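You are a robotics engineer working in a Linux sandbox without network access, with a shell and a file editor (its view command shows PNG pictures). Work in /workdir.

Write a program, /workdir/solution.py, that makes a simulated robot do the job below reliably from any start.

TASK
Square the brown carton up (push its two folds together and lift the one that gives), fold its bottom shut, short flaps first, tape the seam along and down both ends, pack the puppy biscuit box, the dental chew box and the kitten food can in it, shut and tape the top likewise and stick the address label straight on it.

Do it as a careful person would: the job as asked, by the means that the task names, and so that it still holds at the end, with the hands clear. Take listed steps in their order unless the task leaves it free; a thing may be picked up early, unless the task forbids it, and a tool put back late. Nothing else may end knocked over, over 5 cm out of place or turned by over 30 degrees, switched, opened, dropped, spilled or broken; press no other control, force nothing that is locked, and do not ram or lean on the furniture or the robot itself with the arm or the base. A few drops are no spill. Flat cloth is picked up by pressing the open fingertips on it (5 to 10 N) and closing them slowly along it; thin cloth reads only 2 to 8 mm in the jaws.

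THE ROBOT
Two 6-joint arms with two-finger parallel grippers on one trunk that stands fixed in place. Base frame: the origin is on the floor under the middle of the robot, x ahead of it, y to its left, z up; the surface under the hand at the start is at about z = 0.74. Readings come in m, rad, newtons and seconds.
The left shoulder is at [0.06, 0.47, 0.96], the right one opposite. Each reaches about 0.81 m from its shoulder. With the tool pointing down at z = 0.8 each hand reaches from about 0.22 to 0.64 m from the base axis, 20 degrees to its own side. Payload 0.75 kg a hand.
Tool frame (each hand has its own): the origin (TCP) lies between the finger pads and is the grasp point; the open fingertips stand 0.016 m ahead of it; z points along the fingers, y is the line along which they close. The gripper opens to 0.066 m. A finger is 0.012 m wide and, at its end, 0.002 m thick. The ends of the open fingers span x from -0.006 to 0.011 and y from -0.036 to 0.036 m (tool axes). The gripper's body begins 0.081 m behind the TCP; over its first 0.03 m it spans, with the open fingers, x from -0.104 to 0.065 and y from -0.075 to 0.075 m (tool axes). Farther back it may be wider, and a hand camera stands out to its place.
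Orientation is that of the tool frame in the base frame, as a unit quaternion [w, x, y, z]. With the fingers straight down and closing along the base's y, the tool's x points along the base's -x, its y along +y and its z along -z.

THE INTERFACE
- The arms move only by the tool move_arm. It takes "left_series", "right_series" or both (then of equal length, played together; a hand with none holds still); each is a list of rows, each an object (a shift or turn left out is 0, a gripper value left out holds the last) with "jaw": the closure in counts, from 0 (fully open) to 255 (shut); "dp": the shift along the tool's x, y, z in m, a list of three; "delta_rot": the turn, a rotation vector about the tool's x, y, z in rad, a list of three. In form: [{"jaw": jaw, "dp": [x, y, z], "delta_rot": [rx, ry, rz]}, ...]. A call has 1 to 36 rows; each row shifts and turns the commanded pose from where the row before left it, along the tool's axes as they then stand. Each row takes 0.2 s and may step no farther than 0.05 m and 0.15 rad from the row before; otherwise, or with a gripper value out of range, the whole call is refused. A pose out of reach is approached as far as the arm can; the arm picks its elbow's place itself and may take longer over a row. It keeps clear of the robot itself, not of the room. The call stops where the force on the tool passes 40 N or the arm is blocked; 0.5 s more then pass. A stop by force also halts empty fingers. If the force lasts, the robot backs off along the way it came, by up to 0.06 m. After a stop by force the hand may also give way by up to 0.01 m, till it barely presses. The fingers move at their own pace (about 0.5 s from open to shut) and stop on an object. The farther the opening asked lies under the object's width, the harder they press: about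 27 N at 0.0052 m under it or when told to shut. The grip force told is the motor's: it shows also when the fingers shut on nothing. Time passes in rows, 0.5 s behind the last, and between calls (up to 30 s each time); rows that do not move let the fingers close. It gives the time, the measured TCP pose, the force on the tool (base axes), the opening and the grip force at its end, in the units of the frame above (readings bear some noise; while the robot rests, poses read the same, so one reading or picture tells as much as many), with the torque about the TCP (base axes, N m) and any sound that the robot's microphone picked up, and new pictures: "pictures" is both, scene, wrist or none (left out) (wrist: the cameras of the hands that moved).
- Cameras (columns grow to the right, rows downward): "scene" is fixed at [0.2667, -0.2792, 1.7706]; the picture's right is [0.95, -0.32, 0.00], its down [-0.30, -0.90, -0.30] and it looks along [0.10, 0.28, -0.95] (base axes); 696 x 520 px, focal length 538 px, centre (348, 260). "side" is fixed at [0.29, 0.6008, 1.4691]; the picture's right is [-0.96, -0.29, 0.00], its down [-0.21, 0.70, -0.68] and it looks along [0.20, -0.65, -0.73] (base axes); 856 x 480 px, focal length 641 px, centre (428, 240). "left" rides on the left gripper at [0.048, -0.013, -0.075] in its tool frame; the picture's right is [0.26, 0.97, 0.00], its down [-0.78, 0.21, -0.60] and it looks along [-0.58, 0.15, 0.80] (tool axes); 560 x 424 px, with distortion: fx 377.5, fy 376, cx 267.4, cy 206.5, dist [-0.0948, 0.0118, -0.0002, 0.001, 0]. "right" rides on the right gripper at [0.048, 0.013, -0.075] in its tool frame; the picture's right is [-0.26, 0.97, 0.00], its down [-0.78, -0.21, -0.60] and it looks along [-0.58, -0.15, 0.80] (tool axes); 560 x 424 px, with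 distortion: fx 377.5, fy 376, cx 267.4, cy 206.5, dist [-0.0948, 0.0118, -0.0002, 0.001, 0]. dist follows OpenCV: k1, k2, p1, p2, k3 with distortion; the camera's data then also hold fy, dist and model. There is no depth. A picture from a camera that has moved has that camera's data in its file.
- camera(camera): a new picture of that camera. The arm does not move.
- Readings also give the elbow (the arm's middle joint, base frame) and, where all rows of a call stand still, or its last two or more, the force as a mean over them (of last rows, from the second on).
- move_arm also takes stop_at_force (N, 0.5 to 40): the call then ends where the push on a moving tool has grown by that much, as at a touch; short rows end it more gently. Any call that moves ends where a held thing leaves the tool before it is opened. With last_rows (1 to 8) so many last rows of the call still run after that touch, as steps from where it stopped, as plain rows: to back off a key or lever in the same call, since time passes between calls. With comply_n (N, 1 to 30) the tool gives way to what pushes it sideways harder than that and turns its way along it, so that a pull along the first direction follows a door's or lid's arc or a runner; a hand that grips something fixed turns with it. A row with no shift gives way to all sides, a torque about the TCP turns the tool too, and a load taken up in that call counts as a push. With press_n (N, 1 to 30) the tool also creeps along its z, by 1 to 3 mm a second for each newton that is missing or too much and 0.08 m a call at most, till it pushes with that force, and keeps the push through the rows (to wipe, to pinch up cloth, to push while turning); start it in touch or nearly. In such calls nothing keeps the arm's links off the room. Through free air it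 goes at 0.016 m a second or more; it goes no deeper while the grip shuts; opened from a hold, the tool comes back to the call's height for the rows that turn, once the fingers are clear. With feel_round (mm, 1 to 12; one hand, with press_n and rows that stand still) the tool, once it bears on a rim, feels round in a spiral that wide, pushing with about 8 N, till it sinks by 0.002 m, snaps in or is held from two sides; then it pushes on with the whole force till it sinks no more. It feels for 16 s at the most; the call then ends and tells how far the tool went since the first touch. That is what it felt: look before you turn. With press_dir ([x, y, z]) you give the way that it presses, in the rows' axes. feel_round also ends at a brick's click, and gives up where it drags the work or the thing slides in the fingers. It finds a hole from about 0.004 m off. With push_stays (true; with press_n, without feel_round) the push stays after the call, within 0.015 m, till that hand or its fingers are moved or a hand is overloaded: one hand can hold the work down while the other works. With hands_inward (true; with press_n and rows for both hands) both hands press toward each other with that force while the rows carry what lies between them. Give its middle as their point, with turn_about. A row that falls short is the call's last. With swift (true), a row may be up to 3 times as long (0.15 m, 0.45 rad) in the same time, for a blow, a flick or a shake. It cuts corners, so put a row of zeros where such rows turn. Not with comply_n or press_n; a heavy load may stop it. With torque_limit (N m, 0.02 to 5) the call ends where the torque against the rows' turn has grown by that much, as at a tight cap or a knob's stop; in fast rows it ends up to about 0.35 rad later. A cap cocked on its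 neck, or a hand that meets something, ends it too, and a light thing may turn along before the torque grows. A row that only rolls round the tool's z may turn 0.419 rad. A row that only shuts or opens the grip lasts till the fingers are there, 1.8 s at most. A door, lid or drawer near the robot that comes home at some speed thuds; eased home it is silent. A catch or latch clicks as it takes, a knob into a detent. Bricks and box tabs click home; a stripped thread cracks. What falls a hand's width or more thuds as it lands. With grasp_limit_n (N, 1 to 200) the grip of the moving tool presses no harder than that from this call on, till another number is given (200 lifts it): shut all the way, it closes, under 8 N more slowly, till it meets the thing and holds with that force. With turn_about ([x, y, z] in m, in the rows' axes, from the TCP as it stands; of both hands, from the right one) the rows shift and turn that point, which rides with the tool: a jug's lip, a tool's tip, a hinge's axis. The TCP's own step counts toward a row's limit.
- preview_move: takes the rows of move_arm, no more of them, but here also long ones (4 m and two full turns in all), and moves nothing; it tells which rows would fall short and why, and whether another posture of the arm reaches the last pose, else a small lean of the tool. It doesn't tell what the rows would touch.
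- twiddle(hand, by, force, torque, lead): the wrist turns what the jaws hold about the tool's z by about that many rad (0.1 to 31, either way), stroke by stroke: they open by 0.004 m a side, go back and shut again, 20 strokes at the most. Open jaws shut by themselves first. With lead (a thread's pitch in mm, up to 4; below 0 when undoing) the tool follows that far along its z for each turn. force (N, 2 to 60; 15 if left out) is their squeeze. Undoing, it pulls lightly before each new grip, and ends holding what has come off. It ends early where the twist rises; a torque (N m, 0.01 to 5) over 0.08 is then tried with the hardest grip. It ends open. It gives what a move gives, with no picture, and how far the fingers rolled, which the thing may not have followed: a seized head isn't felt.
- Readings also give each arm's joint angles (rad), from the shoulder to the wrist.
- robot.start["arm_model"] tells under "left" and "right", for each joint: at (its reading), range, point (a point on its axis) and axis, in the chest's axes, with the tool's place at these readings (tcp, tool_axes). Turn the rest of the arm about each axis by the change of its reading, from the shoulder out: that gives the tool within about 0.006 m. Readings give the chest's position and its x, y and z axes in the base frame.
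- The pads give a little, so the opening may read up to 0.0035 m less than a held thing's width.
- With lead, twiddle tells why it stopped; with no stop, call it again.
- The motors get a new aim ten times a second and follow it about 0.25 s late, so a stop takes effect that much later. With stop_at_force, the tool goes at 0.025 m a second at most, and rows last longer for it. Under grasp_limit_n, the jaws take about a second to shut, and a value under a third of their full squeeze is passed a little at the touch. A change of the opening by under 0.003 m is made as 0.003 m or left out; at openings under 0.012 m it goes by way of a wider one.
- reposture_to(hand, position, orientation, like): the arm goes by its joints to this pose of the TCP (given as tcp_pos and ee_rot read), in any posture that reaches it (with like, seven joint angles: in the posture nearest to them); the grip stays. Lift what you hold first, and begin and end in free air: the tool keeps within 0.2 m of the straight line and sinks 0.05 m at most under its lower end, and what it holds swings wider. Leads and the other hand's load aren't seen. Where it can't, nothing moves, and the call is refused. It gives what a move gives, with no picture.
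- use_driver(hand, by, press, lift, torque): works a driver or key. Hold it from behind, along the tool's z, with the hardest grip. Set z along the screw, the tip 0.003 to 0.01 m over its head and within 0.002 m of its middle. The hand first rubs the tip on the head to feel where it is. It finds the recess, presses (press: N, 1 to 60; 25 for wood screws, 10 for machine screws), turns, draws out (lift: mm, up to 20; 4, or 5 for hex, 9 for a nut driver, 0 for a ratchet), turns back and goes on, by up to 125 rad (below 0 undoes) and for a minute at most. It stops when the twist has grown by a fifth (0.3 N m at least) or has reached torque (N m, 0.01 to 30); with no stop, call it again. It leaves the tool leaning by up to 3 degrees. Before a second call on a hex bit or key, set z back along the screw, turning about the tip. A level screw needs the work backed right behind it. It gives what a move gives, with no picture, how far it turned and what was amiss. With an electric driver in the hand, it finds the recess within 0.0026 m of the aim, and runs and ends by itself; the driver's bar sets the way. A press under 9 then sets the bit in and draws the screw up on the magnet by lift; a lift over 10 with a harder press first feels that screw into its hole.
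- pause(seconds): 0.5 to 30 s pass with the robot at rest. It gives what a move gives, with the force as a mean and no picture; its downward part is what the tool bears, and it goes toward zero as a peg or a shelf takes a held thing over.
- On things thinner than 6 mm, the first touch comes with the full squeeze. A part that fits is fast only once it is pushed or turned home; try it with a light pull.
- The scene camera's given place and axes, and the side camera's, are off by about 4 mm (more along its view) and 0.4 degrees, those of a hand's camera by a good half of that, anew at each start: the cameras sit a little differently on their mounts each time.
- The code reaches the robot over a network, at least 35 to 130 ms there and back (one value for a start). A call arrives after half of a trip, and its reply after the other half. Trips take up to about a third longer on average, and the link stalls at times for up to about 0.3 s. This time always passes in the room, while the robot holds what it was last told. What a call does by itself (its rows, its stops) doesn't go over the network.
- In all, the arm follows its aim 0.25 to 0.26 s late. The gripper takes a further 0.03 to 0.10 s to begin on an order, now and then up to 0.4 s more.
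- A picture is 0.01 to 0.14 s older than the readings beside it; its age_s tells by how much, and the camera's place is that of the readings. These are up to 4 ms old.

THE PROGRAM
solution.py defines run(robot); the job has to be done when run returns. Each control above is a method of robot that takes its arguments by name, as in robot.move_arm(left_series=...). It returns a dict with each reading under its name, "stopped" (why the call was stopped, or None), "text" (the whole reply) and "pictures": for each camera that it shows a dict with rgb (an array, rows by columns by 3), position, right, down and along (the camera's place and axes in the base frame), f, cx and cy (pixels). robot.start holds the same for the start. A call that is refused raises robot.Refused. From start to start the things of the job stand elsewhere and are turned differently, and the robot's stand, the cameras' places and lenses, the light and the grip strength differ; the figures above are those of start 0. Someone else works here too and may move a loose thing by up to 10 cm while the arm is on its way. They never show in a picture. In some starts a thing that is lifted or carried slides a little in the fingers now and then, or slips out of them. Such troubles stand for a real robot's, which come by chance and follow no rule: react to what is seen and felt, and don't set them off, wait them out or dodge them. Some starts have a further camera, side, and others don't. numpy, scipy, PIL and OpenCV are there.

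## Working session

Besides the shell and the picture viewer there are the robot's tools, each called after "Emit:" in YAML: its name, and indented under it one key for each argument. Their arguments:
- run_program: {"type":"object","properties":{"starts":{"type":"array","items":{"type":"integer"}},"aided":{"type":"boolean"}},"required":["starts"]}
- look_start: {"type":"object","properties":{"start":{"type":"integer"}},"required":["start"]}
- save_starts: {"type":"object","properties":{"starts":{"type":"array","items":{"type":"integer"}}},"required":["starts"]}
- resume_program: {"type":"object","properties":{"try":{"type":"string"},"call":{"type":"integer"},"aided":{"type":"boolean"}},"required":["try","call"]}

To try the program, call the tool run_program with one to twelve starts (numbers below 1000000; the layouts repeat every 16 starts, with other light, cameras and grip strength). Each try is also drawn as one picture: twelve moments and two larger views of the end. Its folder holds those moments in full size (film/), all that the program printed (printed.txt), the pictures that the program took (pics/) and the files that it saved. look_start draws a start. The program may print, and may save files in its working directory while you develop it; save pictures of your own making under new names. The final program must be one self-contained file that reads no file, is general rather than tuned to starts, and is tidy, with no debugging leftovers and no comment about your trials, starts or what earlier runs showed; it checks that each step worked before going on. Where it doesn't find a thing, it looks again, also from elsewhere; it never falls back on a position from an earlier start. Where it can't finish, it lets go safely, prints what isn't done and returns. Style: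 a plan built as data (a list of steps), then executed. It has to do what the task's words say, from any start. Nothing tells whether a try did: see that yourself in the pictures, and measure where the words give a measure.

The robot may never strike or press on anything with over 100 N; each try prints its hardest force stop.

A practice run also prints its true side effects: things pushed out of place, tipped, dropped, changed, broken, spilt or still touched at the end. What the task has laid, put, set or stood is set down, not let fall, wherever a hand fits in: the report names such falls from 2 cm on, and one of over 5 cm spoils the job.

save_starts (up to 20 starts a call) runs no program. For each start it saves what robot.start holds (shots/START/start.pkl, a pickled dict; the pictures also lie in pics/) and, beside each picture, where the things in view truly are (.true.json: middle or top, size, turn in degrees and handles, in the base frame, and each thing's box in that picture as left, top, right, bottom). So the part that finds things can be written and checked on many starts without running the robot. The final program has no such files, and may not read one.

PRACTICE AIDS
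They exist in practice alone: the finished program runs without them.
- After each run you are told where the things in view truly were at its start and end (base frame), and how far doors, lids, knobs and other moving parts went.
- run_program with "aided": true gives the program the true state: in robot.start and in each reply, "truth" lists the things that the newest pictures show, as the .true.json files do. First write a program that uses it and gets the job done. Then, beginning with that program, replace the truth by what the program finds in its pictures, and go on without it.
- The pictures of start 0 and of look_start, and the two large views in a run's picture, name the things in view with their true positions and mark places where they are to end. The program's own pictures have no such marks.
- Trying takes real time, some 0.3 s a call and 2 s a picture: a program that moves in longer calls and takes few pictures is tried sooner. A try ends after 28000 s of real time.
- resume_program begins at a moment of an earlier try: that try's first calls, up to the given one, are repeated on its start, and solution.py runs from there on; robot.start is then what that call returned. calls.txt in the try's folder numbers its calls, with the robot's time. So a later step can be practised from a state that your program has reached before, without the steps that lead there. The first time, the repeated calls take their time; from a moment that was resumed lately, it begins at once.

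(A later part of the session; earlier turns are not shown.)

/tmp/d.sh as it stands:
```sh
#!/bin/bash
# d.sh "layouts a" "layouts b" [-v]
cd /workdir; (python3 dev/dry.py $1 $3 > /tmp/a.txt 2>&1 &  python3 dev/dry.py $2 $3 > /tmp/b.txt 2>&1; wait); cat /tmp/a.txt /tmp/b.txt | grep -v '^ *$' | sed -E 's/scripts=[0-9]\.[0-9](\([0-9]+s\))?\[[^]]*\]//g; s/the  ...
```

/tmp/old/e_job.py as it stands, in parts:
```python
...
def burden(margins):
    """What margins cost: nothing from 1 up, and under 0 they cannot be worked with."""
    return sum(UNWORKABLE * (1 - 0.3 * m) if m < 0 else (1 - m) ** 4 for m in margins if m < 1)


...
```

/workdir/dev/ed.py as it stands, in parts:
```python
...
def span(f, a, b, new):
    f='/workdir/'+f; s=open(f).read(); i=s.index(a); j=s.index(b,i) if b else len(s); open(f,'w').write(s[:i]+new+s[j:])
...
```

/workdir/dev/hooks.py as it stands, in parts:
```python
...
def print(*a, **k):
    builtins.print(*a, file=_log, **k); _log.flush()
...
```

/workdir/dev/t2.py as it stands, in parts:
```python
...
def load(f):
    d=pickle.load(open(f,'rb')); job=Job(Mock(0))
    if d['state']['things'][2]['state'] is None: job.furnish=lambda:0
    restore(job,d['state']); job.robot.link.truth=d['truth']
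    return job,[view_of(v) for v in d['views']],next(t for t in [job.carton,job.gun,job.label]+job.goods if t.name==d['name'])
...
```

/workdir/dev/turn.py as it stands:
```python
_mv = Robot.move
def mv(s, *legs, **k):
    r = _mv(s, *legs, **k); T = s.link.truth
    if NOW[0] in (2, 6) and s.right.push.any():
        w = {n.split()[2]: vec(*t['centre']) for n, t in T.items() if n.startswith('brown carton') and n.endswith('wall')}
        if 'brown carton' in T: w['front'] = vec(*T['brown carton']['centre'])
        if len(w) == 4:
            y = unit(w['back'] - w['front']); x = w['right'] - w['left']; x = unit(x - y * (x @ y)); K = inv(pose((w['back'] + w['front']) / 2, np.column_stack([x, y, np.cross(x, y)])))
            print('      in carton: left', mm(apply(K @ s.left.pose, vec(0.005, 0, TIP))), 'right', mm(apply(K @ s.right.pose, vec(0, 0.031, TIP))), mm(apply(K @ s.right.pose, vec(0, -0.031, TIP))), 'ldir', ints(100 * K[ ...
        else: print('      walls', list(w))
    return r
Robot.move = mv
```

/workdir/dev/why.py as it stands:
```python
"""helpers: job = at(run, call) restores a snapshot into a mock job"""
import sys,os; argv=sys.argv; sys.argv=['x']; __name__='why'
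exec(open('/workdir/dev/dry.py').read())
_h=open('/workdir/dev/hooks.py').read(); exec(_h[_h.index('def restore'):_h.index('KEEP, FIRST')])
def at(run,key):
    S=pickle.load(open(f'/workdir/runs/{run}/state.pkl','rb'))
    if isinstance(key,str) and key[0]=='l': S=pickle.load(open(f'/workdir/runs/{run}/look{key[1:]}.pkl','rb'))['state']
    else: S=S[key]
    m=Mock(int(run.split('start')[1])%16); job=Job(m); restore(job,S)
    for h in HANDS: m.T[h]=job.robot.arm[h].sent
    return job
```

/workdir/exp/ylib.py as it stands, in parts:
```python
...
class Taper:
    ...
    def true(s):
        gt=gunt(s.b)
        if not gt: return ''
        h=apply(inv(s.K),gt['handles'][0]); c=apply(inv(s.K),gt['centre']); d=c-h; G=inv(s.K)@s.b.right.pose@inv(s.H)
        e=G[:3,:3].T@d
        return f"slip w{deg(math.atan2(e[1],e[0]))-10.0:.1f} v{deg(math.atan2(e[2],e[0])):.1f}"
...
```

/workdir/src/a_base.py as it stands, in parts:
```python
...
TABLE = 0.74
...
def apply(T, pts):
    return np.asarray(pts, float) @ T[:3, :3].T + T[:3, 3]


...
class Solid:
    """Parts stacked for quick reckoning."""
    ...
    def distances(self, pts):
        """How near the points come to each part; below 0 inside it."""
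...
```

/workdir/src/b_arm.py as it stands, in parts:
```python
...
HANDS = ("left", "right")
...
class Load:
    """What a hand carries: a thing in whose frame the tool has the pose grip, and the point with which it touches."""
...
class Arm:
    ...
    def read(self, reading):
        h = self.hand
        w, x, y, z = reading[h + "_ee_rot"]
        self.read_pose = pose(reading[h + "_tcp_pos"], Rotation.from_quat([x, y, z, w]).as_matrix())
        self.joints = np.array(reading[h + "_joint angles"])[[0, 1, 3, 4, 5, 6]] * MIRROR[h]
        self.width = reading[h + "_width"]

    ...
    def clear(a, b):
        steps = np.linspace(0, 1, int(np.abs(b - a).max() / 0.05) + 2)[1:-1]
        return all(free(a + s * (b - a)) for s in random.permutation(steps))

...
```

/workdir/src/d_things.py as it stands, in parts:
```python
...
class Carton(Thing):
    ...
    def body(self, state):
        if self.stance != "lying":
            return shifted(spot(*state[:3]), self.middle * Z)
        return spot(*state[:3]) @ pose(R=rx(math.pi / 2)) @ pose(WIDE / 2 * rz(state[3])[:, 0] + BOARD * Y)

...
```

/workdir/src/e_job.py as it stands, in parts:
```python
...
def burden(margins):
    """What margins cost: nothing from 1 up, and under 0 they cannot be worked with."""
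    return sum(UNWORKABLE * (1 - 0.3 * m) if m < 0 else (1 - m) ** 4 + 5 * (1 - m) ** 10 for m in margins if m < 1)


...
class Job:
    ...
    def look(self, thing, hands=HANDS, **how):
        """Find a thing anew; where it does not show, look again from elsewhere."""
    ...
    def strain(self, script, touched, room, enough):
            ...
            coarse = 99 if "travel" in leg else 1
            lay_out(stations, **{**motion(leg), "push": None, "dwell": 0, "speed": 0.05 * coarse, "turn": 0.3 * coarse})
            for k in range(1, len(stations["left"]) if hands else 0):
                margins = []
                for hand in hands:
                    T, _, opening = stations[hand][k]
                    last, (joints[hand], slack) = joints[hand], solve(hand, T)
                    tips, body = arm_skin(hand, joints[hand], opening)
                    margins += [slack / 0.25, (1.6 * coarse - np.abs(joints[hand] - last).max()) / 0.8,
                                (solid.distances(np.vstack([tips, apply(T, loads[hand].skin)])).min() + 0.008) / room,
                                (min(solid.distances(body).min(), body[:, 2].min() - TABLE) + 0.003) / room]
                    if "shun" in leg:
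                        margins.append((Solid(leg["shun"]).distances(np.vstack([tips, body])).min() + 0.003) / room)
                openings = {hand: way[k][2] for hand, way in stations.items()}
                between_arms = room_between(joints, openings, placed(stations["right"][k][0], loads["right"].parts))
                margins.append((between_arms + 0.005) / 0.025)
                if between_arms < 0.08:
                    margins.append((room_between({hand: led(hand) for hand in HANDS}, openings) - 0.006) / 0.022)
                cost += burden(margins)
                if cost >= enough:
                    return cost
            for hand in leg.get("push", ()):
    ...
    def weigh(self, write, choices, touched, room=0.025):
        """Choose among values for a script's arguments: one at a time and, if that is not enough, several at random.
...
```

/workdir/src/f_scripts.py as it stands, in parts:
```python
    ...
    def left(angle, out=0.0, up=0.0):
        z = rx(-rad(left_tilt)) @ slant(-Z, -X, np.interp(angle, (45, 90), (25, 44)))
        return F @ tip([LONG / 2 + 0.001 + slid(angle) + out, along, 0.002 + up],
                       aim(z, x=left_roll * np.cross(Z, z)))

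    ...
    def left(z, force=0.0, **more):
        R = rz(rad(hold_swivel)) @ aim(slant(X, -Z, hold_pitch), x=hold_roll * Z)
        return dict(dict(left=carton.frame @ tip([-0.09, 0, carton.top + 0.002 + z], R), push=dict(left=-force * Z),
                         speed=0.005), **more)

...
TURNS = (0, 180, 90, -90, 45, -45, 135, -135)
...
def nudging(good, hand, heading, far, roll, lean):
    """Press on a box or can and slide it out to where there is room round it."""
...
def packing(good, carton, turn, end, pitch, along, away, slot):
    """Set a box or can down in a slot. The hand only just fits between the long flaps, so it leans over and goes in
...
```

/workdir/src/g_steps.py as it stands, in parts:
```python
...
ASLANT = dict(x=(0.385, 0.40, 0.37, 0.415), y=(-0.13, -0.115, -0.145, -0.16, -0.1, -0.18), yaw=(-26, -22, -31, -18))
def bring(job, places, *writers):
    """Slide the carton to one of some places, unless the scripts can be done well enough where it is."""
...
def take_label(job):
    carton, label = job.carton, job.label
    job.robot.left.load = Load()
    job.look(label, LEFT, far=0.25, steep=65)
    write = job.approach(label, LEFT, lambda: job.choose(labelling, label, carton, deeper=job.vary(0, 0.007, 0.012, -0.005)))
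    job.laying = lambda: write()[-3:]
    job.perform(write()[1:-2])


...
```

```bash
cd /workdir && cat dev/dry.py; grep -E "STEP 7" -A60 runs/136_start108/log.txt | cut -c1-200 | head -90
```

```text
"""dry.py layouts... : run the plan on the kinematic mock, with the finder stubbed"""
exec(open('/workdir/dev/off.py').read())
sys.path.insert(0,'/workdir/dev'); from lay import truth
import os
def setup(n):
    m=Mock(n); job=Job(m); T=truth(n); c=T['brown carton']
    job.carton.state=vec(*c['centre'][:2],rad(c['yaw']+180),rad(178),0,0,0,0)
    for g in job.goods: t=T[g.name]; g.state=vec(*t['centre'][:2],rad(t['yaw']))
    t=T['address label']; job.label.state=vec(*t['centre'][:2],rad(t['yaw']+90))
    f=f'/tmp/gun{n}.pkl'
    if not os.path.exists(f):
        V=[View(k,d) for k,d in m.start['pictures'].items()]; job.gun.sure=0.2
        locate(job.gun,V,[],vec(0.38,-0.45,0),(0.17,0.22),0.8); pickle.dump(job.gun.state,open(f,'wb'))
    job.gun.state=pickle.load(open(f,'rb'))
    job.edge=0.225 if n in (2,3,6,10,12) else 0.275; job.gun_place=job.gun.frame; job.furnish()
    for h in HANDS: job.robot.anchor(h)
    return m,job
Job.find=lambda s,t,*a,**k: t.doubts.clear() or True
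Eyes.shoot=lambda s,c: None
def measure_grip(job):
    middle=apply(job.robot.right.pose@inv(gun_grip(*GUN_HANGS)),[0.15,0,0.029])
    for bearing in (180,140):
        eyes=[middle+far*rz(job.carton.state[2]+rad(bearing+aside))@slant(X,Z,up) for far in (0.3,0.26,0.36) for aside in (0,-12,12,-24) for up in (20,32,8)]
        job.travel(dict(left=job.viewpoint('left',eyes,middle)),dict(left=OPEN))
    return vec(49,0.05,0.016,0,0)
def holds(*a): return lambda r: None
def arrived(*a): return lambda r: None
_p=Job.perform
Job.perform=lambda s,script: _p(s,[{k:v for k,v in l.items() if k not in('check','feel','unless')} for l in script])
_rd=Mock.reading
def rd(s): r=_rd(s); r['text']='rip snap'; return r
Mock.reading=rd
_w=Job.weigh; OUT=[]
def w(s,write,choices,*a,**k):
    t=time.time(); c,v=_w(s,write,choices,*a,**k); name=getattr(write,'func',write).__name__
    OUT.append(f"{name[:14]}={c:.1f}"+(f"({time.time()-t:.0f}s)" if time.time()-t>3 else '')+('['+' '.join(f'{n[:9]}:{x}' for n,x in v.items() if x!=choices[n][0])+']' if VERB or c>LIM else '')+('\n        '+explain(s,write(**v),*a)+'\n       ' if c>LIM else '')); return c,v
Job.weigh=w
def explain(job,script,touched,room=0.025,top=6,lim=0.5):
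    "labelled worst margins of a script"
    named=[('furn',p) for p in job.furniture]+[(t.name[:7],p) for t in job.things if t not in touched and all(t is not a.load.thing for a in job.robot.arm.values()) for p in t.parts+placed(t.frame,t.halo)]
    solid=Solid([p for _,p in named]); arms=job.robot.arm; L={}
    def note(i,what,m,raw): 
        if m<L.get((i,what),(9,))[0]: L[(i,what)]=(m,raw)
    def near(P): d=solid.distances(P); return named[d.argmin()][0],d.min()
    stations={h:[(a.goal,a.push,a.opening)] for h,a in arms.items()}; joints={h:a.q for h,a in arms.items()}; loads={h:a.load for h,a in arms.items()}
    for i,leg in enumerate(script):
        loads.update(leg.get('load',{})); P={**(P if i else {h:a.push for h,a in arms.items()}),**leg.get('push',{})}
        if 'sweep' in leg:
            n,d=near(leg['sweep']); note(i,'sweep-'+n,(d+0.003)/room,d); rest=np.percentile(np.append(leg['sweep'][leg['sweep'][:,2]<TABLE+0.01,0],1),15)-job.edge; note(i,'edge',(rest+0.01)/0.03,rest)
        hands=[h for h in HANDS if h in leg]; stations={h:w[-1:] for h,w in stations.items()}; coarse=99 if 'travel' in leg else 1
        lay_out(stations,**{**motion(leg),'push':None,'dwell':0,'speed':0.05*coarse,'turn':0.3*coarse})
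        for k in range(1,len(stations['left']) if hands else 0):
            for h in hands:
                T,_,o=stations[h][k]; last=joints[h]; joints[h],slack=solve(h,T); q=joints[h]; tips,body=arm_skin(h,q,o)
                m=np.concatenate([q-LIMITS[:,0],LIMITS[:,1]-q]); note(i,h[0]+('-reach' if slack<m.min()-1e-6 else f'-q{m.argmin()%6}'),slack/0.25,slack)
                note(i,h[0]+'-jump',(1.6*coarse-np.abs(q-last).max())/0.8,0)
                n,d=near(np.vstack([tips,apply(T,loads[h].skin)])); note(i,h[0]+'-tips-'+n,(d+0.008)/room,d)
                n,d=near(body); note(i,h[0]+'-body-'+n,(d+0.003)/room,d); d=body[:,2].min()-TABLE; note(i,h[0]+'-table',(d+0.003)/room,d)
            right=arm_parts('right',joints['right'],stations['right'][k][2])+placed(stations['right'][k][0],loads['right'].parts)
            d=Solid(right).distances(np.vstack(arm_skin('left',joints['left'],stations['left'][k][2]))).min(); note(i,'arms',(d+0.005)/0.025,d); d=room_between({h:joints[h]+give(h,joints[h],loads[h],P[h]) for h in HANDS},{h:stations[h][k][2] for h in HANDS}); note(i,'led',(d-0.006)/0.022,d)
    G={}
    for (i,w),(m,raw) in L.items():
        if m<lim: G.setdefault(w,[]).append((m,raw,i))
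    return '; '.join(f"{w} {min(v)[1]:.3f}@{min(v)[2]}({min(x[2] for x in v)}-{max(x[2] for x in v)})" for w,v in sorted(G.items(),key=lambda kv:min(kv[1]))[:top])+f' /{len(script)}'
VERB='-v' in sys.argv; LIM=float(os.environ.get('LIM',3))
if __name__=='__main__':
  for n in [int(a) for a in sys.argv[1:] if a[0]!='-'] or range(16):
    m,job=setup(n); print('==',n,'gun',job.gun.state); t0=time.time()
    for st in PLAN[1:1+int(os.environ.get('N',99))]:
        OUT.clear()
        try:
            st.act(job)
            if st is PLAN[1]: job.carton.state[3]=rad(155); st.act(job)
        except Failure as e: print('  FAIL',st.what,e,' '.join(OUT)); break
        o=[x for x in OUT if VERB or float(x.split('=')[1].split('(')[0].split('[')[0])>LIM]
        if o or VERB: print(f'  {st.what[:22]:22s} t={m.t:.0f}',' '.join(o))
    print('  end t',round(m.t),'calls',m.n,'cpu',round(time.time()-t0))
STEP 7 pack the puppy biscuit box [253] t=592.3
  see[257] puppy biscui q0.65/1 [428,139] -78 err[-3,-3] -0.7 z0.759 t0
  plan making_room 0.0 
   .[259] r[404,-241,892] m[1,0,-1] F[0,0,1] w45 C[408,-239,792] y-172 t90 wall=89 fb=90 lb=90 rb=90  
   .[260] r[400,-319,892] m[1,2,0] F[2,2,-1] w3 C[406,-315,796] y-180 t91 wall=89 fb=90 lb=90 rb=90  
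   .[261] r[400,-319,892] m[1,1,1] F[2,2,-1] w45 C[406,-316,792] y-180 t90 wall=89 fb=90 lb=90 rb=90  
   .[262] r[400,-319,952] m[1,0,1] F[0,1,-2] w45 C[406,-316,792] y-180 t90 wall=89 fb=90  
  see[267] brown carton q0.81/1 [400,-234] [1,90,0,1,2,0] err[-4,-5,1] 0.7 | C[406,-316,792] y-180 t90 wall=89 bb=90 fb=90 rb=90 
  plan passing_over 2049.1 along:-0.02 away:(-0.025, 0) x:0.36
  plan nudging 0.0 
  plan nudging 0.0 
  see[269] puppy biscui q0.64/1 [428,137] -78 err[-3,-5] -1.0 z0.759 t0
   .[270] l[428,137,793] m[0,-1,-1] F[1,0,2] w22 C[406,-316,792] y-180 t90 wall=89  
   .[271] l[428,137,776] m[-2,1,-1] F[-1,0,10] w18 C[406,-316,792] y-180 t90 wall=89  
   .[272] l[428,137,776] m[-1,0,-1] F[-6,5,9] w18 C[406,-316,792] y-180 t90 wall=89  
   MOVED [273] puppy biscuit box [432,142,758]->[398,144,759]
   .[273] l[388,137,848] m[2,0,-1] F[0,1,-1] w19 C[406,-316,792] y-180 t90 wall=89  
  see[277] puppy biscui q0.78/1 [395,140] -77 err[-3,-4] 0.6 z0.759 t0
  plan passing_over 0.1 yaw:30
  see[279] puppy biscui q0.82/1 [396,141] -78 err[-2,-3] 0.3 z0.759 t0
   .[280] l[396,141,810] m[-1,-2,0] F[0,0,0] w66 C[406,-316,792] y-180 t90 wall=89  
   .[281] l[396,141,787] m[1,1,0] F[1,-1,2] w66 C[406,-316,792] y-180 t90 wall=89  
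   .[282] l[396,141,765] m[0,1,0] F[1,0,1] w66 C[406,-316,792] y-180 t90 wall=89  
   .[283] l[396,141,755] m[0,1,1] F[1,-1,1] w66 C[406,-316,792] y-180 t90 wall=89  
   .[284] l[396,141,755] m[0,2,-1] F[-1,2,3] w50 C[406,-316,792] y-180 t90 wall=89  
   .[285] l[396,141,820] m[-1,1,0] F[-1,1,-2] w51 C[406,-316,792] y-180 t90 wall=89  
   TXT 286 stopped in row 1 (left hand): the held thing left the tool; the commanded pose is now the measured one
Trouble, trying to pack the puppy biscuit box: a move was stopped (stopped in row 1 (left hand): the held thing left the tool; the commanded pose is now the measured one).
   .[287]  C[406,-316,792] y-180 t90 wall=89  
   .[288]  C[406,-316,792] y-180 t90 wall=89  
   .[289] l[398,139,875] m[3,-1,9] F[0,1,-2] w0 r[275,-324,1061] m[1,-1,5] F[0,1,0] w66 C[406,-316,792] y-180 t90 wall=89  
  see[291] brown carton q0.85/1 [402,-234] [1,90,0,1,0,1] err[-3,-5,1] 0.7 | C[406,-316,792] y-180 t90 wall=89 
  see[298] brown carton q0.80/1 [401,-233] [1,90,0,1,1,1] err[-3,-4,1] 0.9 | C[406,-316,792] y-180 t90 wall=89 bb=90 fb=90 rb=90 
  CHECK FAILED
  see[302] puppy biscui q0.73/9 [395,145] -74 err[-3,-3] -0.2 z0.759 t0
  plan passing_over 0.1 yaw:30
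  plan passing_over 0.1 yaw:30
  see[304] puppy biscui q0.81/1 [396,146] -74 err[-2,-2] -0.4 z0.759 t0
   .[305] l[396,146,810] m[0,1,0] F[1,0,0] w66 C[406,-316,792] y-180 t90 wall=89  
   .[306] l[396,146,787] m[1,-1,0] F[0,0,1] w66 C[406,-316,792] y-180 t90 wall=89  
   .[307] l[396,146,765] m[0,0,-1] F[1,0,1] w66 C[406,-316,792] y-180 t90 wall=89  
   .[308] l[396,146,755] m[0,0,-1] F[1,-1,1] w66 C[406,-316,792] y-180 t90 wall=89  
   .[309] l[396,146,755] m[0,0,-1] F[0,1,4] w50 C[406,-316,792] y-180 t90 wall=89  
   TXT 310 stopped in row 5 (left hand): the held thing left the tool; the commanded pose is now the measured one
   .[310] l[398,144,824] m[0,0,0] F[-1,1,-2] w26 C[406,-316,792] y-180 t90 wall=89  
Trouble, trying to pack the puppy biscuit box: a move was stopped (stopped in row 5 (left hand): the held thing left the tool; the commanded pose is now the measured one).
   .[311]  C[406,-316,792] y-180 t90 wall=89  
   .[312]  C[406,-316,792] y-180 t90 wall=89  
   .[313] l[398,144,874] m[2,-2,10] F[0,0,-2] w0 r[274,-323,1058] m[1,0,5] F[0,-1,-2] w66 C[406,-316,792] y-180 t90 wall=89  
  see[315] brown carton q0.86/1 [401,-233] [1,90,0,1,1,1] err[-4,-5,1] 0.9 | C[406,-316,792] y-180 t90 wall=89 
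  see[322] brown carton q0.80/1 [401,-233] [1,90,1,2,1,1] err[-3,-4,1] 0.9 | C[406,-316,792] y-180 t90 wall=89 bb=90 fb=90 rb=90 
  CHECK FAILED
  see[326] puppy biscui q0.72/10 [396,150] -72 err[-3,-4] -0.3 z0.759 t0
  plan passing_over 0.1 pitch:15 x:0.36
  plan passing_over 0.1 pitch:15 x:0.36
  see[328] puppy biscui q0.78/1 [396,151] -72 err[-3,-3] 0.3 z0.759 t0
   .[329] l[397,147,811] m[-1,-1,0] F[2,-1,1] w66 C[406,-316,792] y-180 t90 wall=89  
   .[330] l[397,147,788] m[1,1,0] F[0,0,2] w66 C[406,-316,792] y-180 t90 wall=89  
   .[331] l[397,147,766] m[0,0,0] F[0,-1,1] w66 C[406,-316,792] y-180 t90 wall=89  
   .[332] l[397,147,756] m[0,0,1] F[0,-2,2] w66 C[406,-316,792] y-180 t90 wall=89  
   .[333] l[397,147,756] m[0,1,0] F[1,-1,4] w50 C[406,-316,792] y-180 t90 wall=89  
```

```bash
cd /workdir && grep -E "STEP 7" -A140 runs/136_start108/log.txt | tail -80 | grep -E "STEP|plan|Trouble|TXT" | cut -c1-160 | head -30; echo; for r in runs/13[26]_*; do echo $r $(grep -E "Trouble, trying to pack.*(left the tool|no proper hold)" $r/log.txt | sed -E 's/.*pack the (\w+).*(left|right) hand.*/\1-\2/' | tr '\n' ' '); done; grep -n "grasp_limit\|FULL_GRIP\|grip_limit" src/*.py; python3 - <<'EOF'
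import json,glob
f=sorted(glob.glob('/workdir/shots/*/pics/*scene*.true.json'))[:1]
print(f)
for t in json.load(open(f[0])):
    if any(w in str(t.get('name')) for w in ('biscuit','chew','can')): print(t)
EOF
```

```text
   TXT 334 stopped in row 5 (left hand): the held thing left the tool; the commanded pose is now the measured one
Trouble, trying to pack the puppy biscuit box: a move was stopped (stopped in row 5 (left hand): the held thing left the tool; the commanded pose is now the mea
  plan passing_over 0.1 pitch:15 x:0.36
  plan passing_over 0.1 pitch:15 x:0.36
  plan packing 0.0 pitch:10
  plan packing 0.0 
STEP 8 pack the dental chew box [396] t=776.6
  plan passing_over 0.1 pitch:15 x:0.36
  plan passing_over 0.1 pitch:15 x:0.36
  plan packing 0.2 pitch:20
  plan packing 0.2 pitch:20
STEP 9 pack the kitten food can [448] t=854.4

runs/132_start1
runs/132_start14
runs/132_start19 dental-right
runs/132_start20 dental-right
runs/132_start22
runs/132_start28 puppy-right dental-right
runs/132_start32
runs/132_start34
runs/132_start40
runs/132_start43
runs/132_start7
runs/132_start9 kitten-right
runs/136_start1
runs/136_start100
runs/136_start102
runs/136_start106
runs/136_start108 puppy-left puppy-left puppy-left
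runs/136_start110
runs/136_start111
runs/136_start114
runs/136_start115
runs/136_start34 puppy-right
runs/136_start40
runs/136_start43
src/b_arm.py:12:OPEN, SHUT, FULL_GRIP = 0.066, 0.0, 200
src/b_arm.py:285:        self.link, self.heard, self.grip_limit = link, "", FULL_GRIP
src/b_arm.py:332:            reading = self.call("move_arm", grasp_limit_n=self.grip_limit, **series)
src/g_steps.py:297:Step = namedtuple("Step", "what act done tries grip", defaults=[FULL_GRIP])
src/g_steps.py:351:    job.robot.grip_limit = step.grip
['/workdir/shots/0/pics/000_scene.true.json']Traceback (most recent call last):
  File "<stdin>", line 5, in <module>
  File "<stdin>", line 5, in <genexpr>
AttributeError: 'str' object has no attribute 'get'
```

```bash
cd /workdir && cat > /tmp/w34.py <<'EOF'
import os; os.environ['LIM']='1'
exec(open('/workdir/dev/why.py').read())
for key in ('l366','l394'):
    job=at('136_start34',key); g=job.goods[0]; c=job.carton
    ch=dict(turn=TURNS[:2],slot=(g.slot,))
    job.weigh(functools.partial(packing,g,c),{**packing.options,**ch},(g,c))
    for h in HANDS: job.weigh(functools.partial(nudging,g,h),nudging.options,(g,))
    print(key,*OUT,sep='\n'); OUT.clear()
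EOF
python3 /tmp/w34.py 2>&1 | cut -c1-250; LIM=6 /tmp/d.sh "0 1 2 3" "4 5 6 7"
```

```text
l366
packing=18.8[away:(0, 0.025)]
         /16
       
nudging=0.6
nudging=0.9
l394
packing=18.0[turn:180 away:(0.025, 0)]
         /16
       
nudging=2.6[heading:510 lean:30]
        sweep-dental  0.004@6(6-6); sweep-brown c 0.006@8(8-8) /9
       
nudging=2.6[heading:510 lean:30]
        sweep-dental  0.004@6(6-6); sweep-brown c 0.006@8(8-8) /9
       
== 0 gun [ 0.378 -0.544  0.08 ]
  fold the long flaps of t=199 write=7.4(13s)[x:0.4 y:-0.115 yaw:-31]
        led 0.007@27(20-27); arms -0.001@27(27-27); l-q2 0.121@27(27-27) /89
        
        led 0.007@15(8-15); arms -0.001@15(15-15); l-q2 0.121@15(15-15) /77
        folding_long_f=7.2[]
        led 0.007@15(8-15); arms -0.001@15(15-15); l-q2 0.121@15(15-15) /35
  turn the carton over   t=380 scripts=3151.5(7s)[to_x:0.42 to_y:-0.22 to_yaw:10 way:(-1, 166) left_roll:-40 left_tilt:(14, 14) right_til:(8, 22)]
        l-q1 -0.029@2(0-4) /20
  FAIL stick the label on the arms have no room for smoothing smoothing=1085.3[left_roll:-1 left_lean:45]
        r-reach -0.071@26(26-26); r-q2 0.081@0(0-0) /27
  end t 832 calls 211 cpu 87
== 1 gun [ 0.38  -0.537  0.067]
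  fold the long flaps of t=206 write=7.4(13s)[x:0.4 y:-0.115 yaw:-31]
        led 0.007@27(20-27); arms -0.001@27(27-27); l-q2 0.121@27(27-27) /89
        
        led 0.007@15(8-15); arms -0.001@15(15-15); l-q2 0.121@15(15-15) /77
        folding_long_f=7.2[]
        led 0.007@15(8-15); arms -0.001@15(15-15); l-q2 0.121@15(15-15) /35
  turn the carton over   t=395 scripts=3151.6(5s)[to_y:-0.22 to_yaw:20 way:(-1, 166) left_roll:-40 left_tilt:(14, 14) right_til:(8, 22)]
        l-q1 -0.029@2(0-4) /20
  FAIL stick the label on the arms have no room for smoothing smoothing=1085.3[left_roll:-1 left_lean:45]
        r-reach -0.071@26(26-26); r-q2 0.081@0(0-0) /27
  end t 855 calls 214 cpu 82
== 2 gun [ 0.333 -0.575  0.248]
  square  scripts=19.2[along:0.035 slide:0.09]
        sweep-tape gu -0.002@21(21-21); l-body-dental  -0.000@18(16-18); l-tips-dental  -0.005@3(3-12) /22
        write=12.6(11s)[x:0.38 y:-0.15 along:0.035 left_roll:-1 slide:0.09 left_alon:0.04]
        sweep-tape gu -0.001@29(29-29); l-tips-dental  -0.002@11(11-13); l-body-dental  0.005@26(24-26) /30
        squaring=13.3[along:0.035 slide:0.09]
        sweep-tape gu -0.002@21(21-21); l-tips-dental  0.001@3(3-5); l-body-dental  0.006@18(16-18) /22
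  fold the long flaps of t=202 write=6.1(11s)[x:0.37 y:-0.145 yaw:-18 bow:-0.03]
        led 0.008@27(20-27); arms -0.001@27(27-27) /89
  end t 820 calls 209 cpu 83
== 3 gun [ 0.373 -0.55  -0.015]
  fold the long flaps of t=195 write=6.1(13s)[x:0.37 y:-0.145 yaw:-18]
        led 0.008@27(20-27); arms -0.001@27(27-27) /89
  end t 853 calls 214 cpu 77
== 4 gun [ 0.396 -0.426  0.239]
  square  scripts=6283.8[along:0.035 right_til:25 left_roll:-1 slide:0.09]
        r-tips-tape gu -0.021@3(2-9); l-body-address -0.003@18(3-18); sweep-tape gu -0.003@21(21-21); l-body-puppy b 0.002@16(16-16); l-tips-puppy b -0.002@3(3-5); r-body-tape gu 0.006@7(3-8) /22
  fold the long flaps of t=215 write=7.3(16s)[x:0.4 y:-0.115 yaw:-31]
        led 0.007@27(20-27); arms -0.001@27(27-27); l-q2 0.121@27(27-27) /89
        
        led 0.007@15(8-15); arms -0.001@15(15-15); l-q2 0.121@15(15-15) /77
        folding_long_f=7.2[]
        led 0.007@15(8-15); arms -0.001@15(15-15); l-q2 0.121@15(15-15) /35
  turn the carton over   t=396 scripts=3151.9(5s)[to_x:0.44 to_y:-0.13 way:(-1, 166) left_roll:-40 left_tilt:(14, 14) right_til:(14, 22)]
        l-q1 -0.029@2(0-4); r-q5 0.112@18(17-18) /20
  pack the puppy biscuit t=477 passing_over=4084.1[along:0.02 away:(-0.025, 0) y:-0.02]
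        l-tips-address -0.011@3(1-4) /12
  FAIL stick the label on the arms have no room for smoothing smoothing=1085.3[left_roll:-1 left_lean:45]
        r-reach -0.071@26(26-26); r-q2 0.081@0(0-0) /27
  end t 858 calls 217 cpu 100
== 5 gun [ 0.372 -0.547  0.117]
  fold the long flaps of t=194 write=7.6(8s)[]
        led 0.007@27(20-27); arms -0.001@27(27-27); edge 0.001@8(6-8) /89
        
        led 0.007@15(8-15); arms -0.001@15(15-15) /77
        folding_long_f=6.4[]
        led 0.007@15(8-15); arms -0.001@15(15-15) /35
  FAIL stick the label on the arms have no room for smoothing smoothing=1085.3[left_roll:-1 left_lean:45]
        r-reach -0.071@26(26-26); r-q2 0.081@0(0-0) /27
  end t 824 calls 205 cpu 73
== 6 gun [ 0.321 -0.594  0.316]
  square  scripts=13.8(3s)[along:0.035 left_tilt:15 left_roll:-1 slide:0.07]
        sweep-tape gu -0.001@21(21-21); l-body-kitten  0.003@15(3-15); l-body-puppy b 0.008@18(18-18) /22
        write=14.2(8s)[x:0.38 y:-0.15 yaw:95 along:0.035 left_tilt:15 right_til:25 left_roll:-1 slide:0.09]
        sweep-tape gu -0.001@29(29-29); l-q4 0.047@26(26-29); l-body-kitten  0.002@23(11-24) /30
        squaring=11.7(4s)[along:0.02 slide:0.07]
        sweep-tape gu -0.001@21(21-21); l-body-puppy b 0.003@18(15-18) /22
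  fold the long flaps of t=203 write=6.1(11s)[x:0.37 y:-0.145 yaw:-18 bow:-0.03]
        led 0.008@27(20-27); arms -0.001@27(27-27) /89
  end t 849 calls 211 cpu 87
== 7 gun [ 0.421 -0.538  0.234]
  fold the long flaps of t=188 write=7.6(8s)[]
        led 0.007@27(20-27); arms -0.001@27(27-27); edge 0.001@8(6-8) /89
        
        led 0.007@15(8-15); arms -0.001@15(15-15) /77
        folding_long_f=6.4[]
        led 0.007@15(8-15); arms -0.001@15(15-15) /35
  FAIL stick the label on the arms have no room for smoothing smoothing=1085.3[left_roll:-1 left_lean:45]
        r-reach -0.071@26(26-26); r-q2 0.081@0(0-0) /27
  end t 795 calls 202 cpu 67
```

```bash
cd /workdir && python3 - <<'EOF'
import sys; sys.path.insert(0,'dev'); from ed import *
sub(E,'''else (1 - m) ** 4 + 5 * (1 - m) ** 10 for m in margins if m < 1)''','''else (1 - m) ** 4 for m in margins if m < 1)''')
span(E,'''                    margins += [slack / 0.25,''','''                openings = {hand: way[k][2]''','''                    clear = min(solid.distances(body).min(), body[:, 2].min() - TABLE)
                    if "shun" in leg:
                        clear = min(clear, Solid(leg["shun"]).distances(np.vstack([tips, body])).min())
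                    margins += [slack / 0.25, (1.6 * coarse - np.abs(joints[hand] - last).max()) / 0.8,
                                (solid.distances(np.vstack([tips, apply(T, loads[hand].skin)])).min() + 0.008) / room,
                                (clear + 0.003) / room]
                    cost += 4 * burden([(clear + 0.003) / 0.012])
''')
sub(G,'''    job.robot.left.load = Load()
    job.look(label''','''    job.robot.left.load = Load()
    bring(job, ASLANT, smoothing)
    job.look(label''')
EOF
sed -n '/def strain/,/def weigh/p' src/e_job.py | sed -n 22,48p; python3 /tmp/w34.py 2>&1 | grep = | cut -c1-250; LIM=6 /tmp/d.sh "0 1 2 3" "4 5 6 7"
```

```text
            lay_out(stations, **{**motion(leg), "push": None, "dwell": 0, "speed": 0.05 * coarse, "turn": 0.3 * coarse})
            for k in range(1, len(stations["left"]) if hands else 0):
                margins = []
                for hand in hands:
                    T, _, opening = stations[hand][k]
                    last, (joints[hand], slack) = joints[hand], solve(hand, T)
                    tips, body = arm_skin(hand, joints[hand], opening)
                    clear = min(solid.distances(body).min(), body[:, 2].min() - TABLE)
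                    if "shun" in leg:
                        clear = min(clear, Solid(leg["shun"]).distances(np.vstack([tips, body])).min())
                    margins += [slack / 0.25, (1.6 * coarse - np.abs(joints[hand] - last).max()) / 0.8,
                                (solid.distances(np.vstack([tips, apply(T, loads[hand].skin)])).min() + 0.008) / room,
                                (clear + 0.003) / room]
                    cost += 4 * burden([(clear + 0.003) / 0.012])
                openings = {hand: way[k][2] for hand, way in stations.items()}
                between_arms = room_between(joints, openings, placed(stations["right"][k][0], loads["right"].parts))
                margins.append((between_arms + 0.005) / 0.025)
                if between_arms < 0.08:
                    margins.append((room_between({hand: led(hand) for hand in HANDS}, openings) - 0.006) / 0.022)
                cost += burden(margins)
                if cost >= enough:
                    return cost
            for hand in leg.get("push", ()):
                commanded, (first, *_), (last, *_) = forward(hand, led(hand))[0], stations[hand][0], stations[hand][-1]
                lagging = gap(commanded, last)[0] * (gap(first, last)[0] > 0.005)
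                cost += burden([(Solid(STAND).distances(arm_skin(hand, led(hand), OPEN)[1]).min() - 0.012) / 0.012,
                                solve(hand, commanded)[1] / 0.1, (MOST_LAG - lagging) / 0.015])
packing=17.0[away:(0, 0.025)]
nudging=0.6
nudging=0.9
packing=16.3[away:(0, 0.025)]
nudging=1.8[heading:510 lean:30]
nudging=1.8[heading:510 lean:30]
== 0 gun [ 0.378 -0.544  0.08 ]
  end t 846 calls 218 cpu 58
== 1 gun [ 0.38  -0.537  0.067]
  end t 872 calls 223 cpu 57
== 2 gun [ 0.333 -0.575  0.248]
  square  
        sweep-tape gu -0.002@21(21-21); l-body-dental  -0.000@18(16-18); l-tips-dental  -0.005@3(3-12) /22
  end t 834 calls 213 cpu 69
== 3 gun [ 0.373 -0.55  -0.015]
  end t 852 calls 216 cpu 61
== 4 gun [ 0.396 -0.426  0.239]
  square  scripts=7836.0[along:0.035 left_tilt:15 right_til:25 slide:0.03]
        l-jump 0.000@17(17-17); r-tips-tape gu -0.021@3(2-9); l-body-puppy b 0.006@18(18-18); l-body-kitten  0.006@6(3-16); r-body-tape gu 0.006@7(3-8); l-body-address 0.008@21(17-21) /22
  pack the puppy biscuit t=445 passing_over=4084.1[along:0.02 away:(-0.025, 0) y:-0.02]
        l-tips-address -0.011@3(1-4) /12
  end t 867 calls 225 cpu 78
== 5 gun [ 0.372 -0.547  0.117]
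  end t 870 calls 220 cpu 56
== 6 gun [ 0.321 -0.594  0.316]
  turn the carton over   t=388 scripts=5489.6(6s)[to_x:0.42 to_y:-0.22 to_yaw:20 way:(-1, 166) left_tilt:(14, 22)]
        l-body-address -0.007@1(1-2) /20
  end t 868 calls 220 cpu 93
== 7 gun [ 0.421 -0.538  0.234]
  end t 836 calls 214 cpu 53
```

```bash
cd /workdir && LIM=3.5 /tmp/d.sh "8 9 10 11" "12 13 14 15"
```

```text
== 8 gun [ 0.449 -0.502  0.12 ]
  square  
        sweep-tape gu -0.001@21(21-21); l-body-kitten  0.003@16(15-18); l-q5 0.077@18(18-18) /22
  end t 864 calls 220 cpu 60
== 9 gun [ 0.354 -0.549  0.078]
  end t 859 calls 217 cpu 57
== 10 gun [ 0.336 -0.55   0.098]
  turn the carton over   t=376 scripts=5837.2(6s)[to_x:0.42 to_y:-0.19 to_yaw:10 way:(-1, 166) right_til:(8, 22)]
        l-body-address -0.010@1(1-2); l-q1 0.086@2(1-2) /20
  end t 852 calls 215 cpu 82
== 11 gun [ 0.4   -0.553  0.199]
  fold the long flaps of t=194 write=3.9(9s)[bow:-0.03]
        led 0.007@27(20-27); arms -0.001@27(27-27); edge 0.001@8(6-8); sweep-kitten  0.008@8(8-8) /89
  end t 841 calls 210 cpu 61
== 12 gun [ 0.344 -0.497  0.029]
  pack the puppy biscuit t=458 passing_over=2049.1[along:0.02 away:(-0.025, 0) yaw:60]
        l-tips-address -0.011@3(1-4) /12
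  end t 864 calls 220 cpu 68
== 13 gun [ 0.438 -0.537  0.111]
  pack the puppy biscuit t=428 passing_over=1012.6[pitch:28 along:-0.02 away:(-0.025, 0)]
        l-tips-address -0.009@4(1-4); l-q1 0.083@4(3-4) /12
  end t 840 calls 217 cpu 54
== 14 gun [ 0.347 -0.533 -0.005]
  square  scripts=1132.0(3s)[along:-0.02 slide:0.05]
        l-body-puppy b 0.002@18(15-18); r-tips-tape gu -0.003@3(3-5) /22
  end t 889 calls 225 cpu 70
== 15 gun [ 0.36  -0.505 -0.056]
  end t 850 calls 216 cpu 56
```

```bash
cd /workdir && cat build.py | head -40; ./build.py from=136_start106:6 last=6 dev/turn.py
```

```text
#!/usr/bin/env python3
"""build.py [final] [last=k] [from=run:step] [keep] [extra.py]"""
import sys,glob,pickle,zlib,base64
A=sys.argv[1:]; s=''.join(open(f).read() for f in sorted(glob.glob('/workdir/src/*.py')))
if 'final' not in A:
    s+=open('/workdir/dev/hooks.py').read()
    for a in A:
        if a.startswith('last='): s+=f'LAST = {a[5:]}\n'
        if a in ('keep','split','snap'): s+=a.upper()+' = True\n'
        if a.startswith('from='):
            r,k=a[5:].split(':'); S=pickle.load(open(f'/workdir/runs/{r}/state.pkl','rb'))[k if k[0]=='c' else int(k)]; k=100 if k[0]=='c' else k
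            s+=f'FIRST, STATE0 = {k}, {base64.b64encode(zlib.compress(pickle.dumps(S)))!r}\n'; print('resume',r,'call',S['n'])
        if a.startswith('at='): s+=f'FIRST = {a[3:]}\n'
        if a.startswith('split='): s+=f'SPLITS = ({a[6:]},)\n'
        if a.endswith('.py'): s+=open(a).read()
compile(s,'solution.py','exec'); open('/workdir/solution.py','w').write(s)
resume 136_start106 call 227
```

Emit:
resume_program:
  try: "136_start106"
  call: 227
  aided: true

```text
start 106: the program ran to its end; ended at 634 s after 33 calls; force stops 0; side effects: none; picture: runs/140_start106/film.png
truly, at the start (base frame, m): brown carton middle [0.441, -0.136, 0.742], turned -93.0 degrees; puppy biscuit box middle [0.417, 0.115, 0.759], turned 126.0 degrees; brown carton inside top [0.396, -0.133, 0.828], turned -93.0 degrees; dental chew box middle [0.303, 0.148, 0.756], turned 15.0 degrees; kitten food can middle [0.295, 0.04, 0.759], turned -127.0 degrees; address label middle [0.534, 0.087, 0.815], turned -106.0 degrees; blue ball middle [0.339, 0.251, 0.762], turned -90.0 degrees; brown carton left bottom flap middle [0.353, -0.096, 0.749], turned to 0.0 degrees (shut 90.0, open 0.0); orange ball middle [0.277, 0.251, 0.762], turned -90.0 degrees; thumb nut middle [0.42, 0.22, 0.747], turned -90.0 degrees; brown carton front bottom flap middle [0.347, -0.13, 0.742], turned to 0.0 degrees (shut 90.0, open 0.0); brown carton left wall middle [0.443, -0.101, 0.749], turned to 2.0 degrees (shut 90.0, open 0.0); pompom teaser middle [0.51, 0.217, 0.778], turned -90.0 degrees; label feeder middle [0.559, 0.08, 0.777], turned -106.0 degrees; ball stand middle [0.308, 0.282, 0.744], turned -90.0 degrees; yellow ball middle [0.339, 0.313, 0.762], turned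 -90.0 degrees
truly, at the end (base frame, m): brown carton middle [0.4, -0.306, 0.792], turned -180.0 degrees; puppy biscuit box middle [0.414, 0.12, 0.759], turned 125.0 degrees; brown carton inside top [0.399, -0.219, 0.748], turned -180.0 degrees; dental chew box middle [0.303, 0.148, 0.756], turned 15.0 degrees; kitten food can middle [0.295, 0.04, 0.759], turned -127.0 degrees; address label middle [0.534, 0.087, 0.815], turned -106.0 degrees; brown carton back top flap middle [0.394, -0.131, 0.886], turned to -1.1 degrees (shut 90.0, open 0.0); brown carton right top flap middle [0.275, -0.22, 0.882], turned to 0.4 degrees (shut 90.0, open 0.0); brown carton front top flap middle [0.4, -0.305, 0.886], turned to 1.2 degrees (shut 90.0, open 0.0); brown carton back wall middle [0.394, -0.132, 0.792], turned to 91.8 degrees (shut 90.0, open 0.0); brown carton right wall middle [0.275, -0.22, 0.792], turned to 88.2 degrees (shut 90.0, open 0.0); brown carton left top flap middle [0.519, -0.218, 0.882], turned to -0.9 degrees (shut 90.0, open 0.0); brown carton right bottom flap middle [0.318, -0.218, 0.746], turned to 89.9 degrees (shut 90.0, open 0.0); brown carton back bottom flap middle [0.394, -0.175, 0.742], turned to 90.2 degrees (shut 90.0, open 0.0); brown carton front bottom flap middle [0.4, -0.262, 0.742], turned to 90.2 degrees (shut 90.0, open 0.0); brown carton left wall middle [0.519, -0.218, 0.792], turned to 88.2 degrees (shut 90.0, open 0.0)
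truly, parts that move: brown carton left bottom flap turns from 90 (shut) to 0 (open) degrees: 0 at the start, -0.7 to 137.2 on the way, 89.9 at the end; brown carton front bottom flap turns from 90 (shut) to 0 (open) degrees: 0 at the start, 0 to 90.3 on the way, 90.2 at the end; brown carton left wall turns from 90 (shut) to 0 (open) degrees: 2 at the start, 2 to 134.1 on the way, 88.2 at the end; brown carton right bottom flap turns from 90 (shut) to 0 (open) degrees: -0 at the start, -0.1 to 137.6 on the way, 89.9 at the end; brown carton back bottom flap turns from 90 (shut) to 0 (open) degrees: 0 at the start, 0 to 90.3 on the way, 90.2 at the end; brown carton back wall turns from 90 (shut) to 0 (open) degrees: 178 at the start, 45.9 to 178 on the way, 91.8 at the end; brown carton back top flap turns from 90 (shut) to 0 (open) degrees: 0 at the start, -1.3 to 4.6 on the way, -1.1 at the end; brown carton left top flap turns from 90 (shut) to 0 (open) degrees: 0 at the start, -0.9 to 0.1 on the way, -0.9 at the end
```

```bash
cd /workdir && cut -c1-190 runs/140_start106/log.txt | head -70
```

```text
STEP 6 turn the carton over [227] t=0
  plan scripts 10889.4 to_x:0.42 to_y:-0.22 to_yaw:10 way:(-1, 166) right_tilts:(8, 22)
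  plan write 0.3 to_x:0.42 to_y:-0.22 to_yaw:10 way:(-1, 166) right_tilts:(8, 22)
  plan sliding 0.0 
   .[229] r[386,-127,1002] m[-1,0,3] F[3,4,1] w66 C[344,-202,876] y-26 t90 wall=88 bb=90 fb=90 lb=90 rb=90  
   .[230] r[386,-127,932] m[-1,1,0] F[-1,1,19] w66 C[345,-199,876] y-26 t90 wall=88 bb=90 bt=5 fb=90 lb=90 rb=90  
      in carton: left [-226,72,158] right [1,27,56] [2,-35,56] ldir [33,-21,-92] rdir [17,1,-99] up [0,0,100]
   .[231] r[390,-160,1032] m[0,-2,4] F[-2,0,-2] w66 C[344,-236,876] y-25 t90 wall=88 bb=90 fb=90 lb=90 rb=90  
  see[236] brown carton q0.57/1 [385,-160] [-25,90,90,102,90,53] err[2,-2,1] 0.2 | C[344,-236,876] y-25 t90 wall=88 bb=90 fb=90 lb=90 rb=90 
  plan scripts 2.1 to_y:-0.22 left_tilts:(14, 14) right_tilts:(14, 22)
  plan turning_over 2.1 to_y:-0.22 left_tilts:(14, 14) right_tilts:(14, 22)
   .[238] l[429,-65,856] m[-1,2,-2] F[-5,3,1] w0 r[341,-254,861] m[-1,-1,0] F[-2,-1,3] w60 C[344,-236,876] y-25 t90 wall=88 bb=90 fb=90 lb=90 rb=90  
   .[239] l[423,-78,856] m[-3,-3,0] F[1,12,1] w0 r[348,-241,861] m[0,1,-1] F[-7,-10,2] w60 C[342,-237,876] y-25 t90 wall=88 bb=90 fb=90 lb=90 rb=90  
      in carton: left [0,89,-25] right [-24,-88,-8] [36,-86,-23] ldir [3,-97,-24] rdir [-9,97,-23] up [0,0,100]
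   .[240] l[423,-78,928] m[0,-3,1] F[5,9,-3] w0 r[348,-241,932] m[1,1,1] F[-4,-8,-2] w60 C[345,-237,949] y-25 t90 wall=88 bb=90 fb=90 lb=90 rb=90  
      in carton: left [-2,88,-27] right [-26,-89,-8] [34,-87,-23] ldir [4,-97,-24] rdir [-10,97,-23] up [0,1,100]
   .[241] l[421,-82,928] m[1,-3,1] F[10,2,-3] w0 r[352,-247,932] m[0,2,-1] F[-6,-7,1] w60 C[353,-245,947] y-23 t89 wall=88 bb=90 fb=90 lb=90 rb=90  
      in carton: left [0,89,-26] right [-27,-89,-7] [33,-87,-23] ldir [10,-97,-22] rdir [-10,97,-23] up [-25,1,97]
   .[242] l[419,-86,928] m[0,-2,0] F[11,4,-2] w0 r[356,-253,932] m[-1,2,0] F[-6,-7,0] w60 C[361,-252,946] y-21 t89 wall=88 bb=90 fb=90 lb=90 rb=90  
      in carton: left [1,88,-25] right [-28,-89,-7] [32,-87,-23] ldir [16,-97,-19] rdir [-9,98,-20] up [-50,-1,87]
   .[243] l[417,-90,928] m[2,-2,1] F[9,2,-3] w0 r[360,-259,932] m[-1,3,0] F[-6,-7,2] w60 C[369,-259,943] y-20 t89 wall=88 bb=90 fb=90 lb=90 rb=90  
      in carton: left [2,89,-24] right [-30,-89,-7] [30,-87,-22] ldir [21,-97,-15] rdir [-8,98,-16] up [-70,-1,71]
   .[244] l[416,-94,925] m[1,-2,-1] F[10,3,-3] w0 r[365,-265,930] m[-1,3,0] F[-5,-8,1] w60 C[376,-265,937] y-18 t90 wall=88 bb=90 fb=90 lb=90 rb=90  
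      in carton: left [3,88,-24] right [-31,-90,-7] [29,-88,-22] ldir [25,-96,-9] rdir [-6,99,-11] up [-86,-2,51]
   .[245] l[414,-98,925] m[1,-1,-3] F[9,5,-4] w0 r[369,-271,930] m[-1,3,0] F[-3,-8,2] w60 C[384,-271,932] y-17 t90 wall=88 bb=90 fb=90 lb=90 rb=90  
      in carton: left [3,88,-22] right [-32,-90,-8] [28,-88,-23] ldir [28,-96,-4] rdir [-5,100,-4] up [-96,-3,27]
   .[246] l[412,-102,925] m[2,-1,-1] F[8,4,-4] w0 r[373,-277,930] m[0,2,2] F[-1,-8,-2] w60 C[389,-276,930] y-58 t91 wall=88 bb=90 fb=90 lb=90 rb=90  
      in carton: left [2,89,-20] right [-32,-90,-8] [28,-88,-23] ldir [29,-96,3] rdir [-4,100,1] up [-100,-5,1]
   .[247] l[410,-106,925] m[1,-1,-1] F[7,5,-4] w0 r[378,-283,930] m[0,2,4] F[-2,-7,-1] w60 C[393,-282,925] y172 t91 wall=88 bb=90 fb=90 lb=90 rb=90  
      in carton: left [2,88,-19] right [-34,-91,-9] [26,-89,-25] ldir [28,-95,10] rdir [-2,100,7] up [-97,-5,-25]
   .[248] l[408,-111,925] m[2,-1,-3] F[7,5,-4] w0 r[382,-288,930] m[1,2,3] F[-2,-9,-1] w60 C[397,-286,920] y172 t92 wall=88 bb=90 fb=90 lb=90 rb=90  
      in carton: left [3,88,-18] right [-34,-91,-11] [26,-89,-26] ldir [25,-95,17] rdir [0,99,11] up [-87,-5,-49]
   .[249] l[406,-115,925] m[2,-1,-3] F[6,5,-4] w0 r[387,-293,930] m[1,1,3] F[-2,-8,-1] w60 C[400,-291,916] y174 t92 wall=88 bb=90 fb=90 lb=90 rb=90  
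      in carton: left [2,89,-16] right [-33,-91,-13] [27,-90,-28] ldir [21,-96,21] rdir [2,99,16] up [-71,-5,-70]
   .[250] l[404,-120,920] m[2,-1,-1] F[4,7,-3] w0 r[391,-299,925] m[3,0,1] F[-2,-11,1] w60 C[402,-296,905] y175 t91 wall=88 bb=90 fb=90 lb=90 rb=90  
      in carton: left [-1,89,-15] right [-34,-92,-14] [26,-90,-30] ldir [15,-96,22] rdir [3,98,21] up [-51,-2,-86]
   .[251] l[402,-125,904] m[1,-1,-2] F[1,9,0] w0 r[396,-304,909] m[3,-1,1] F[-2,-8,1] w60 C[401,-300,887] y177 t91 wall=88 bb=90 fb=90 lb=90 rb=90  
      in carton: left [-1,88,-15] right [-34,-93,-15] [26,-91,-30] ldir [8,-96,26] rdir [3,98,21] up [-27,-3,-96]
   .[252] l[400,-130,878] m[0,-1,-1] F[0,10,0] w0 r[400,-309,883] m[2,-1,1] F[-1,-10,2] w60 C[400,-305,861] y179 t91 wall=88 bb=90 fb=90 lb=90 rb=90  
      in carton: left [-4,88,-14] right [-33,-93,-15] [27,-91,-30] ldir [2,-96,27] rdir [3,98,21] up [-1,-2,-100]
   .[253] l[400,-130,802] m[2,-4,10] F[-5,19,7] w0 r[400,-309,807] m[2,-5,1] F[-2,-15,2] w60 C[400,-308,792] y179 t90 wall=88 bb=90 fb=90 lb=90 rb=90  
      in carton: left [-5,89,-15] right [-32,-94,-9] [28,-92,-24] ldir [1,-97,23] rdir [5,94,35] up [0,0,-100]
   .[254] l[400,-110,802] m[2,-3,3] F[4,-4,-3] w0 r[400,-329,807] m[-1,1,0] F[-2,1,2] w60 C[400,-306,792] y-180 t90 wall=88 bb=90 fb=90 lb=90 rb=90  
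   .[255] l[400,-90,902] m[1,-3,4] F[4,-4,-3] w0 r[400,-349,907] m[1,-1,1] F[2,0,-2] w60 C[400,-306,792] y-180 t90 wall=88 bb=90 fb=90 lb=90 rb=90  
  see[260] brown carton q0.79/6 [398,-220] [1,90,-2,-1,1,2] err[1,-1,1] 1.2 | C[400,-306,792] y-180 t90 wall=88 bb=90 fb=90 lb=90 rb=90 
ALL DONE
END [260] t=633.6
```

```bash
cd /workdir && ./build.py
```

```text
(no output)
```

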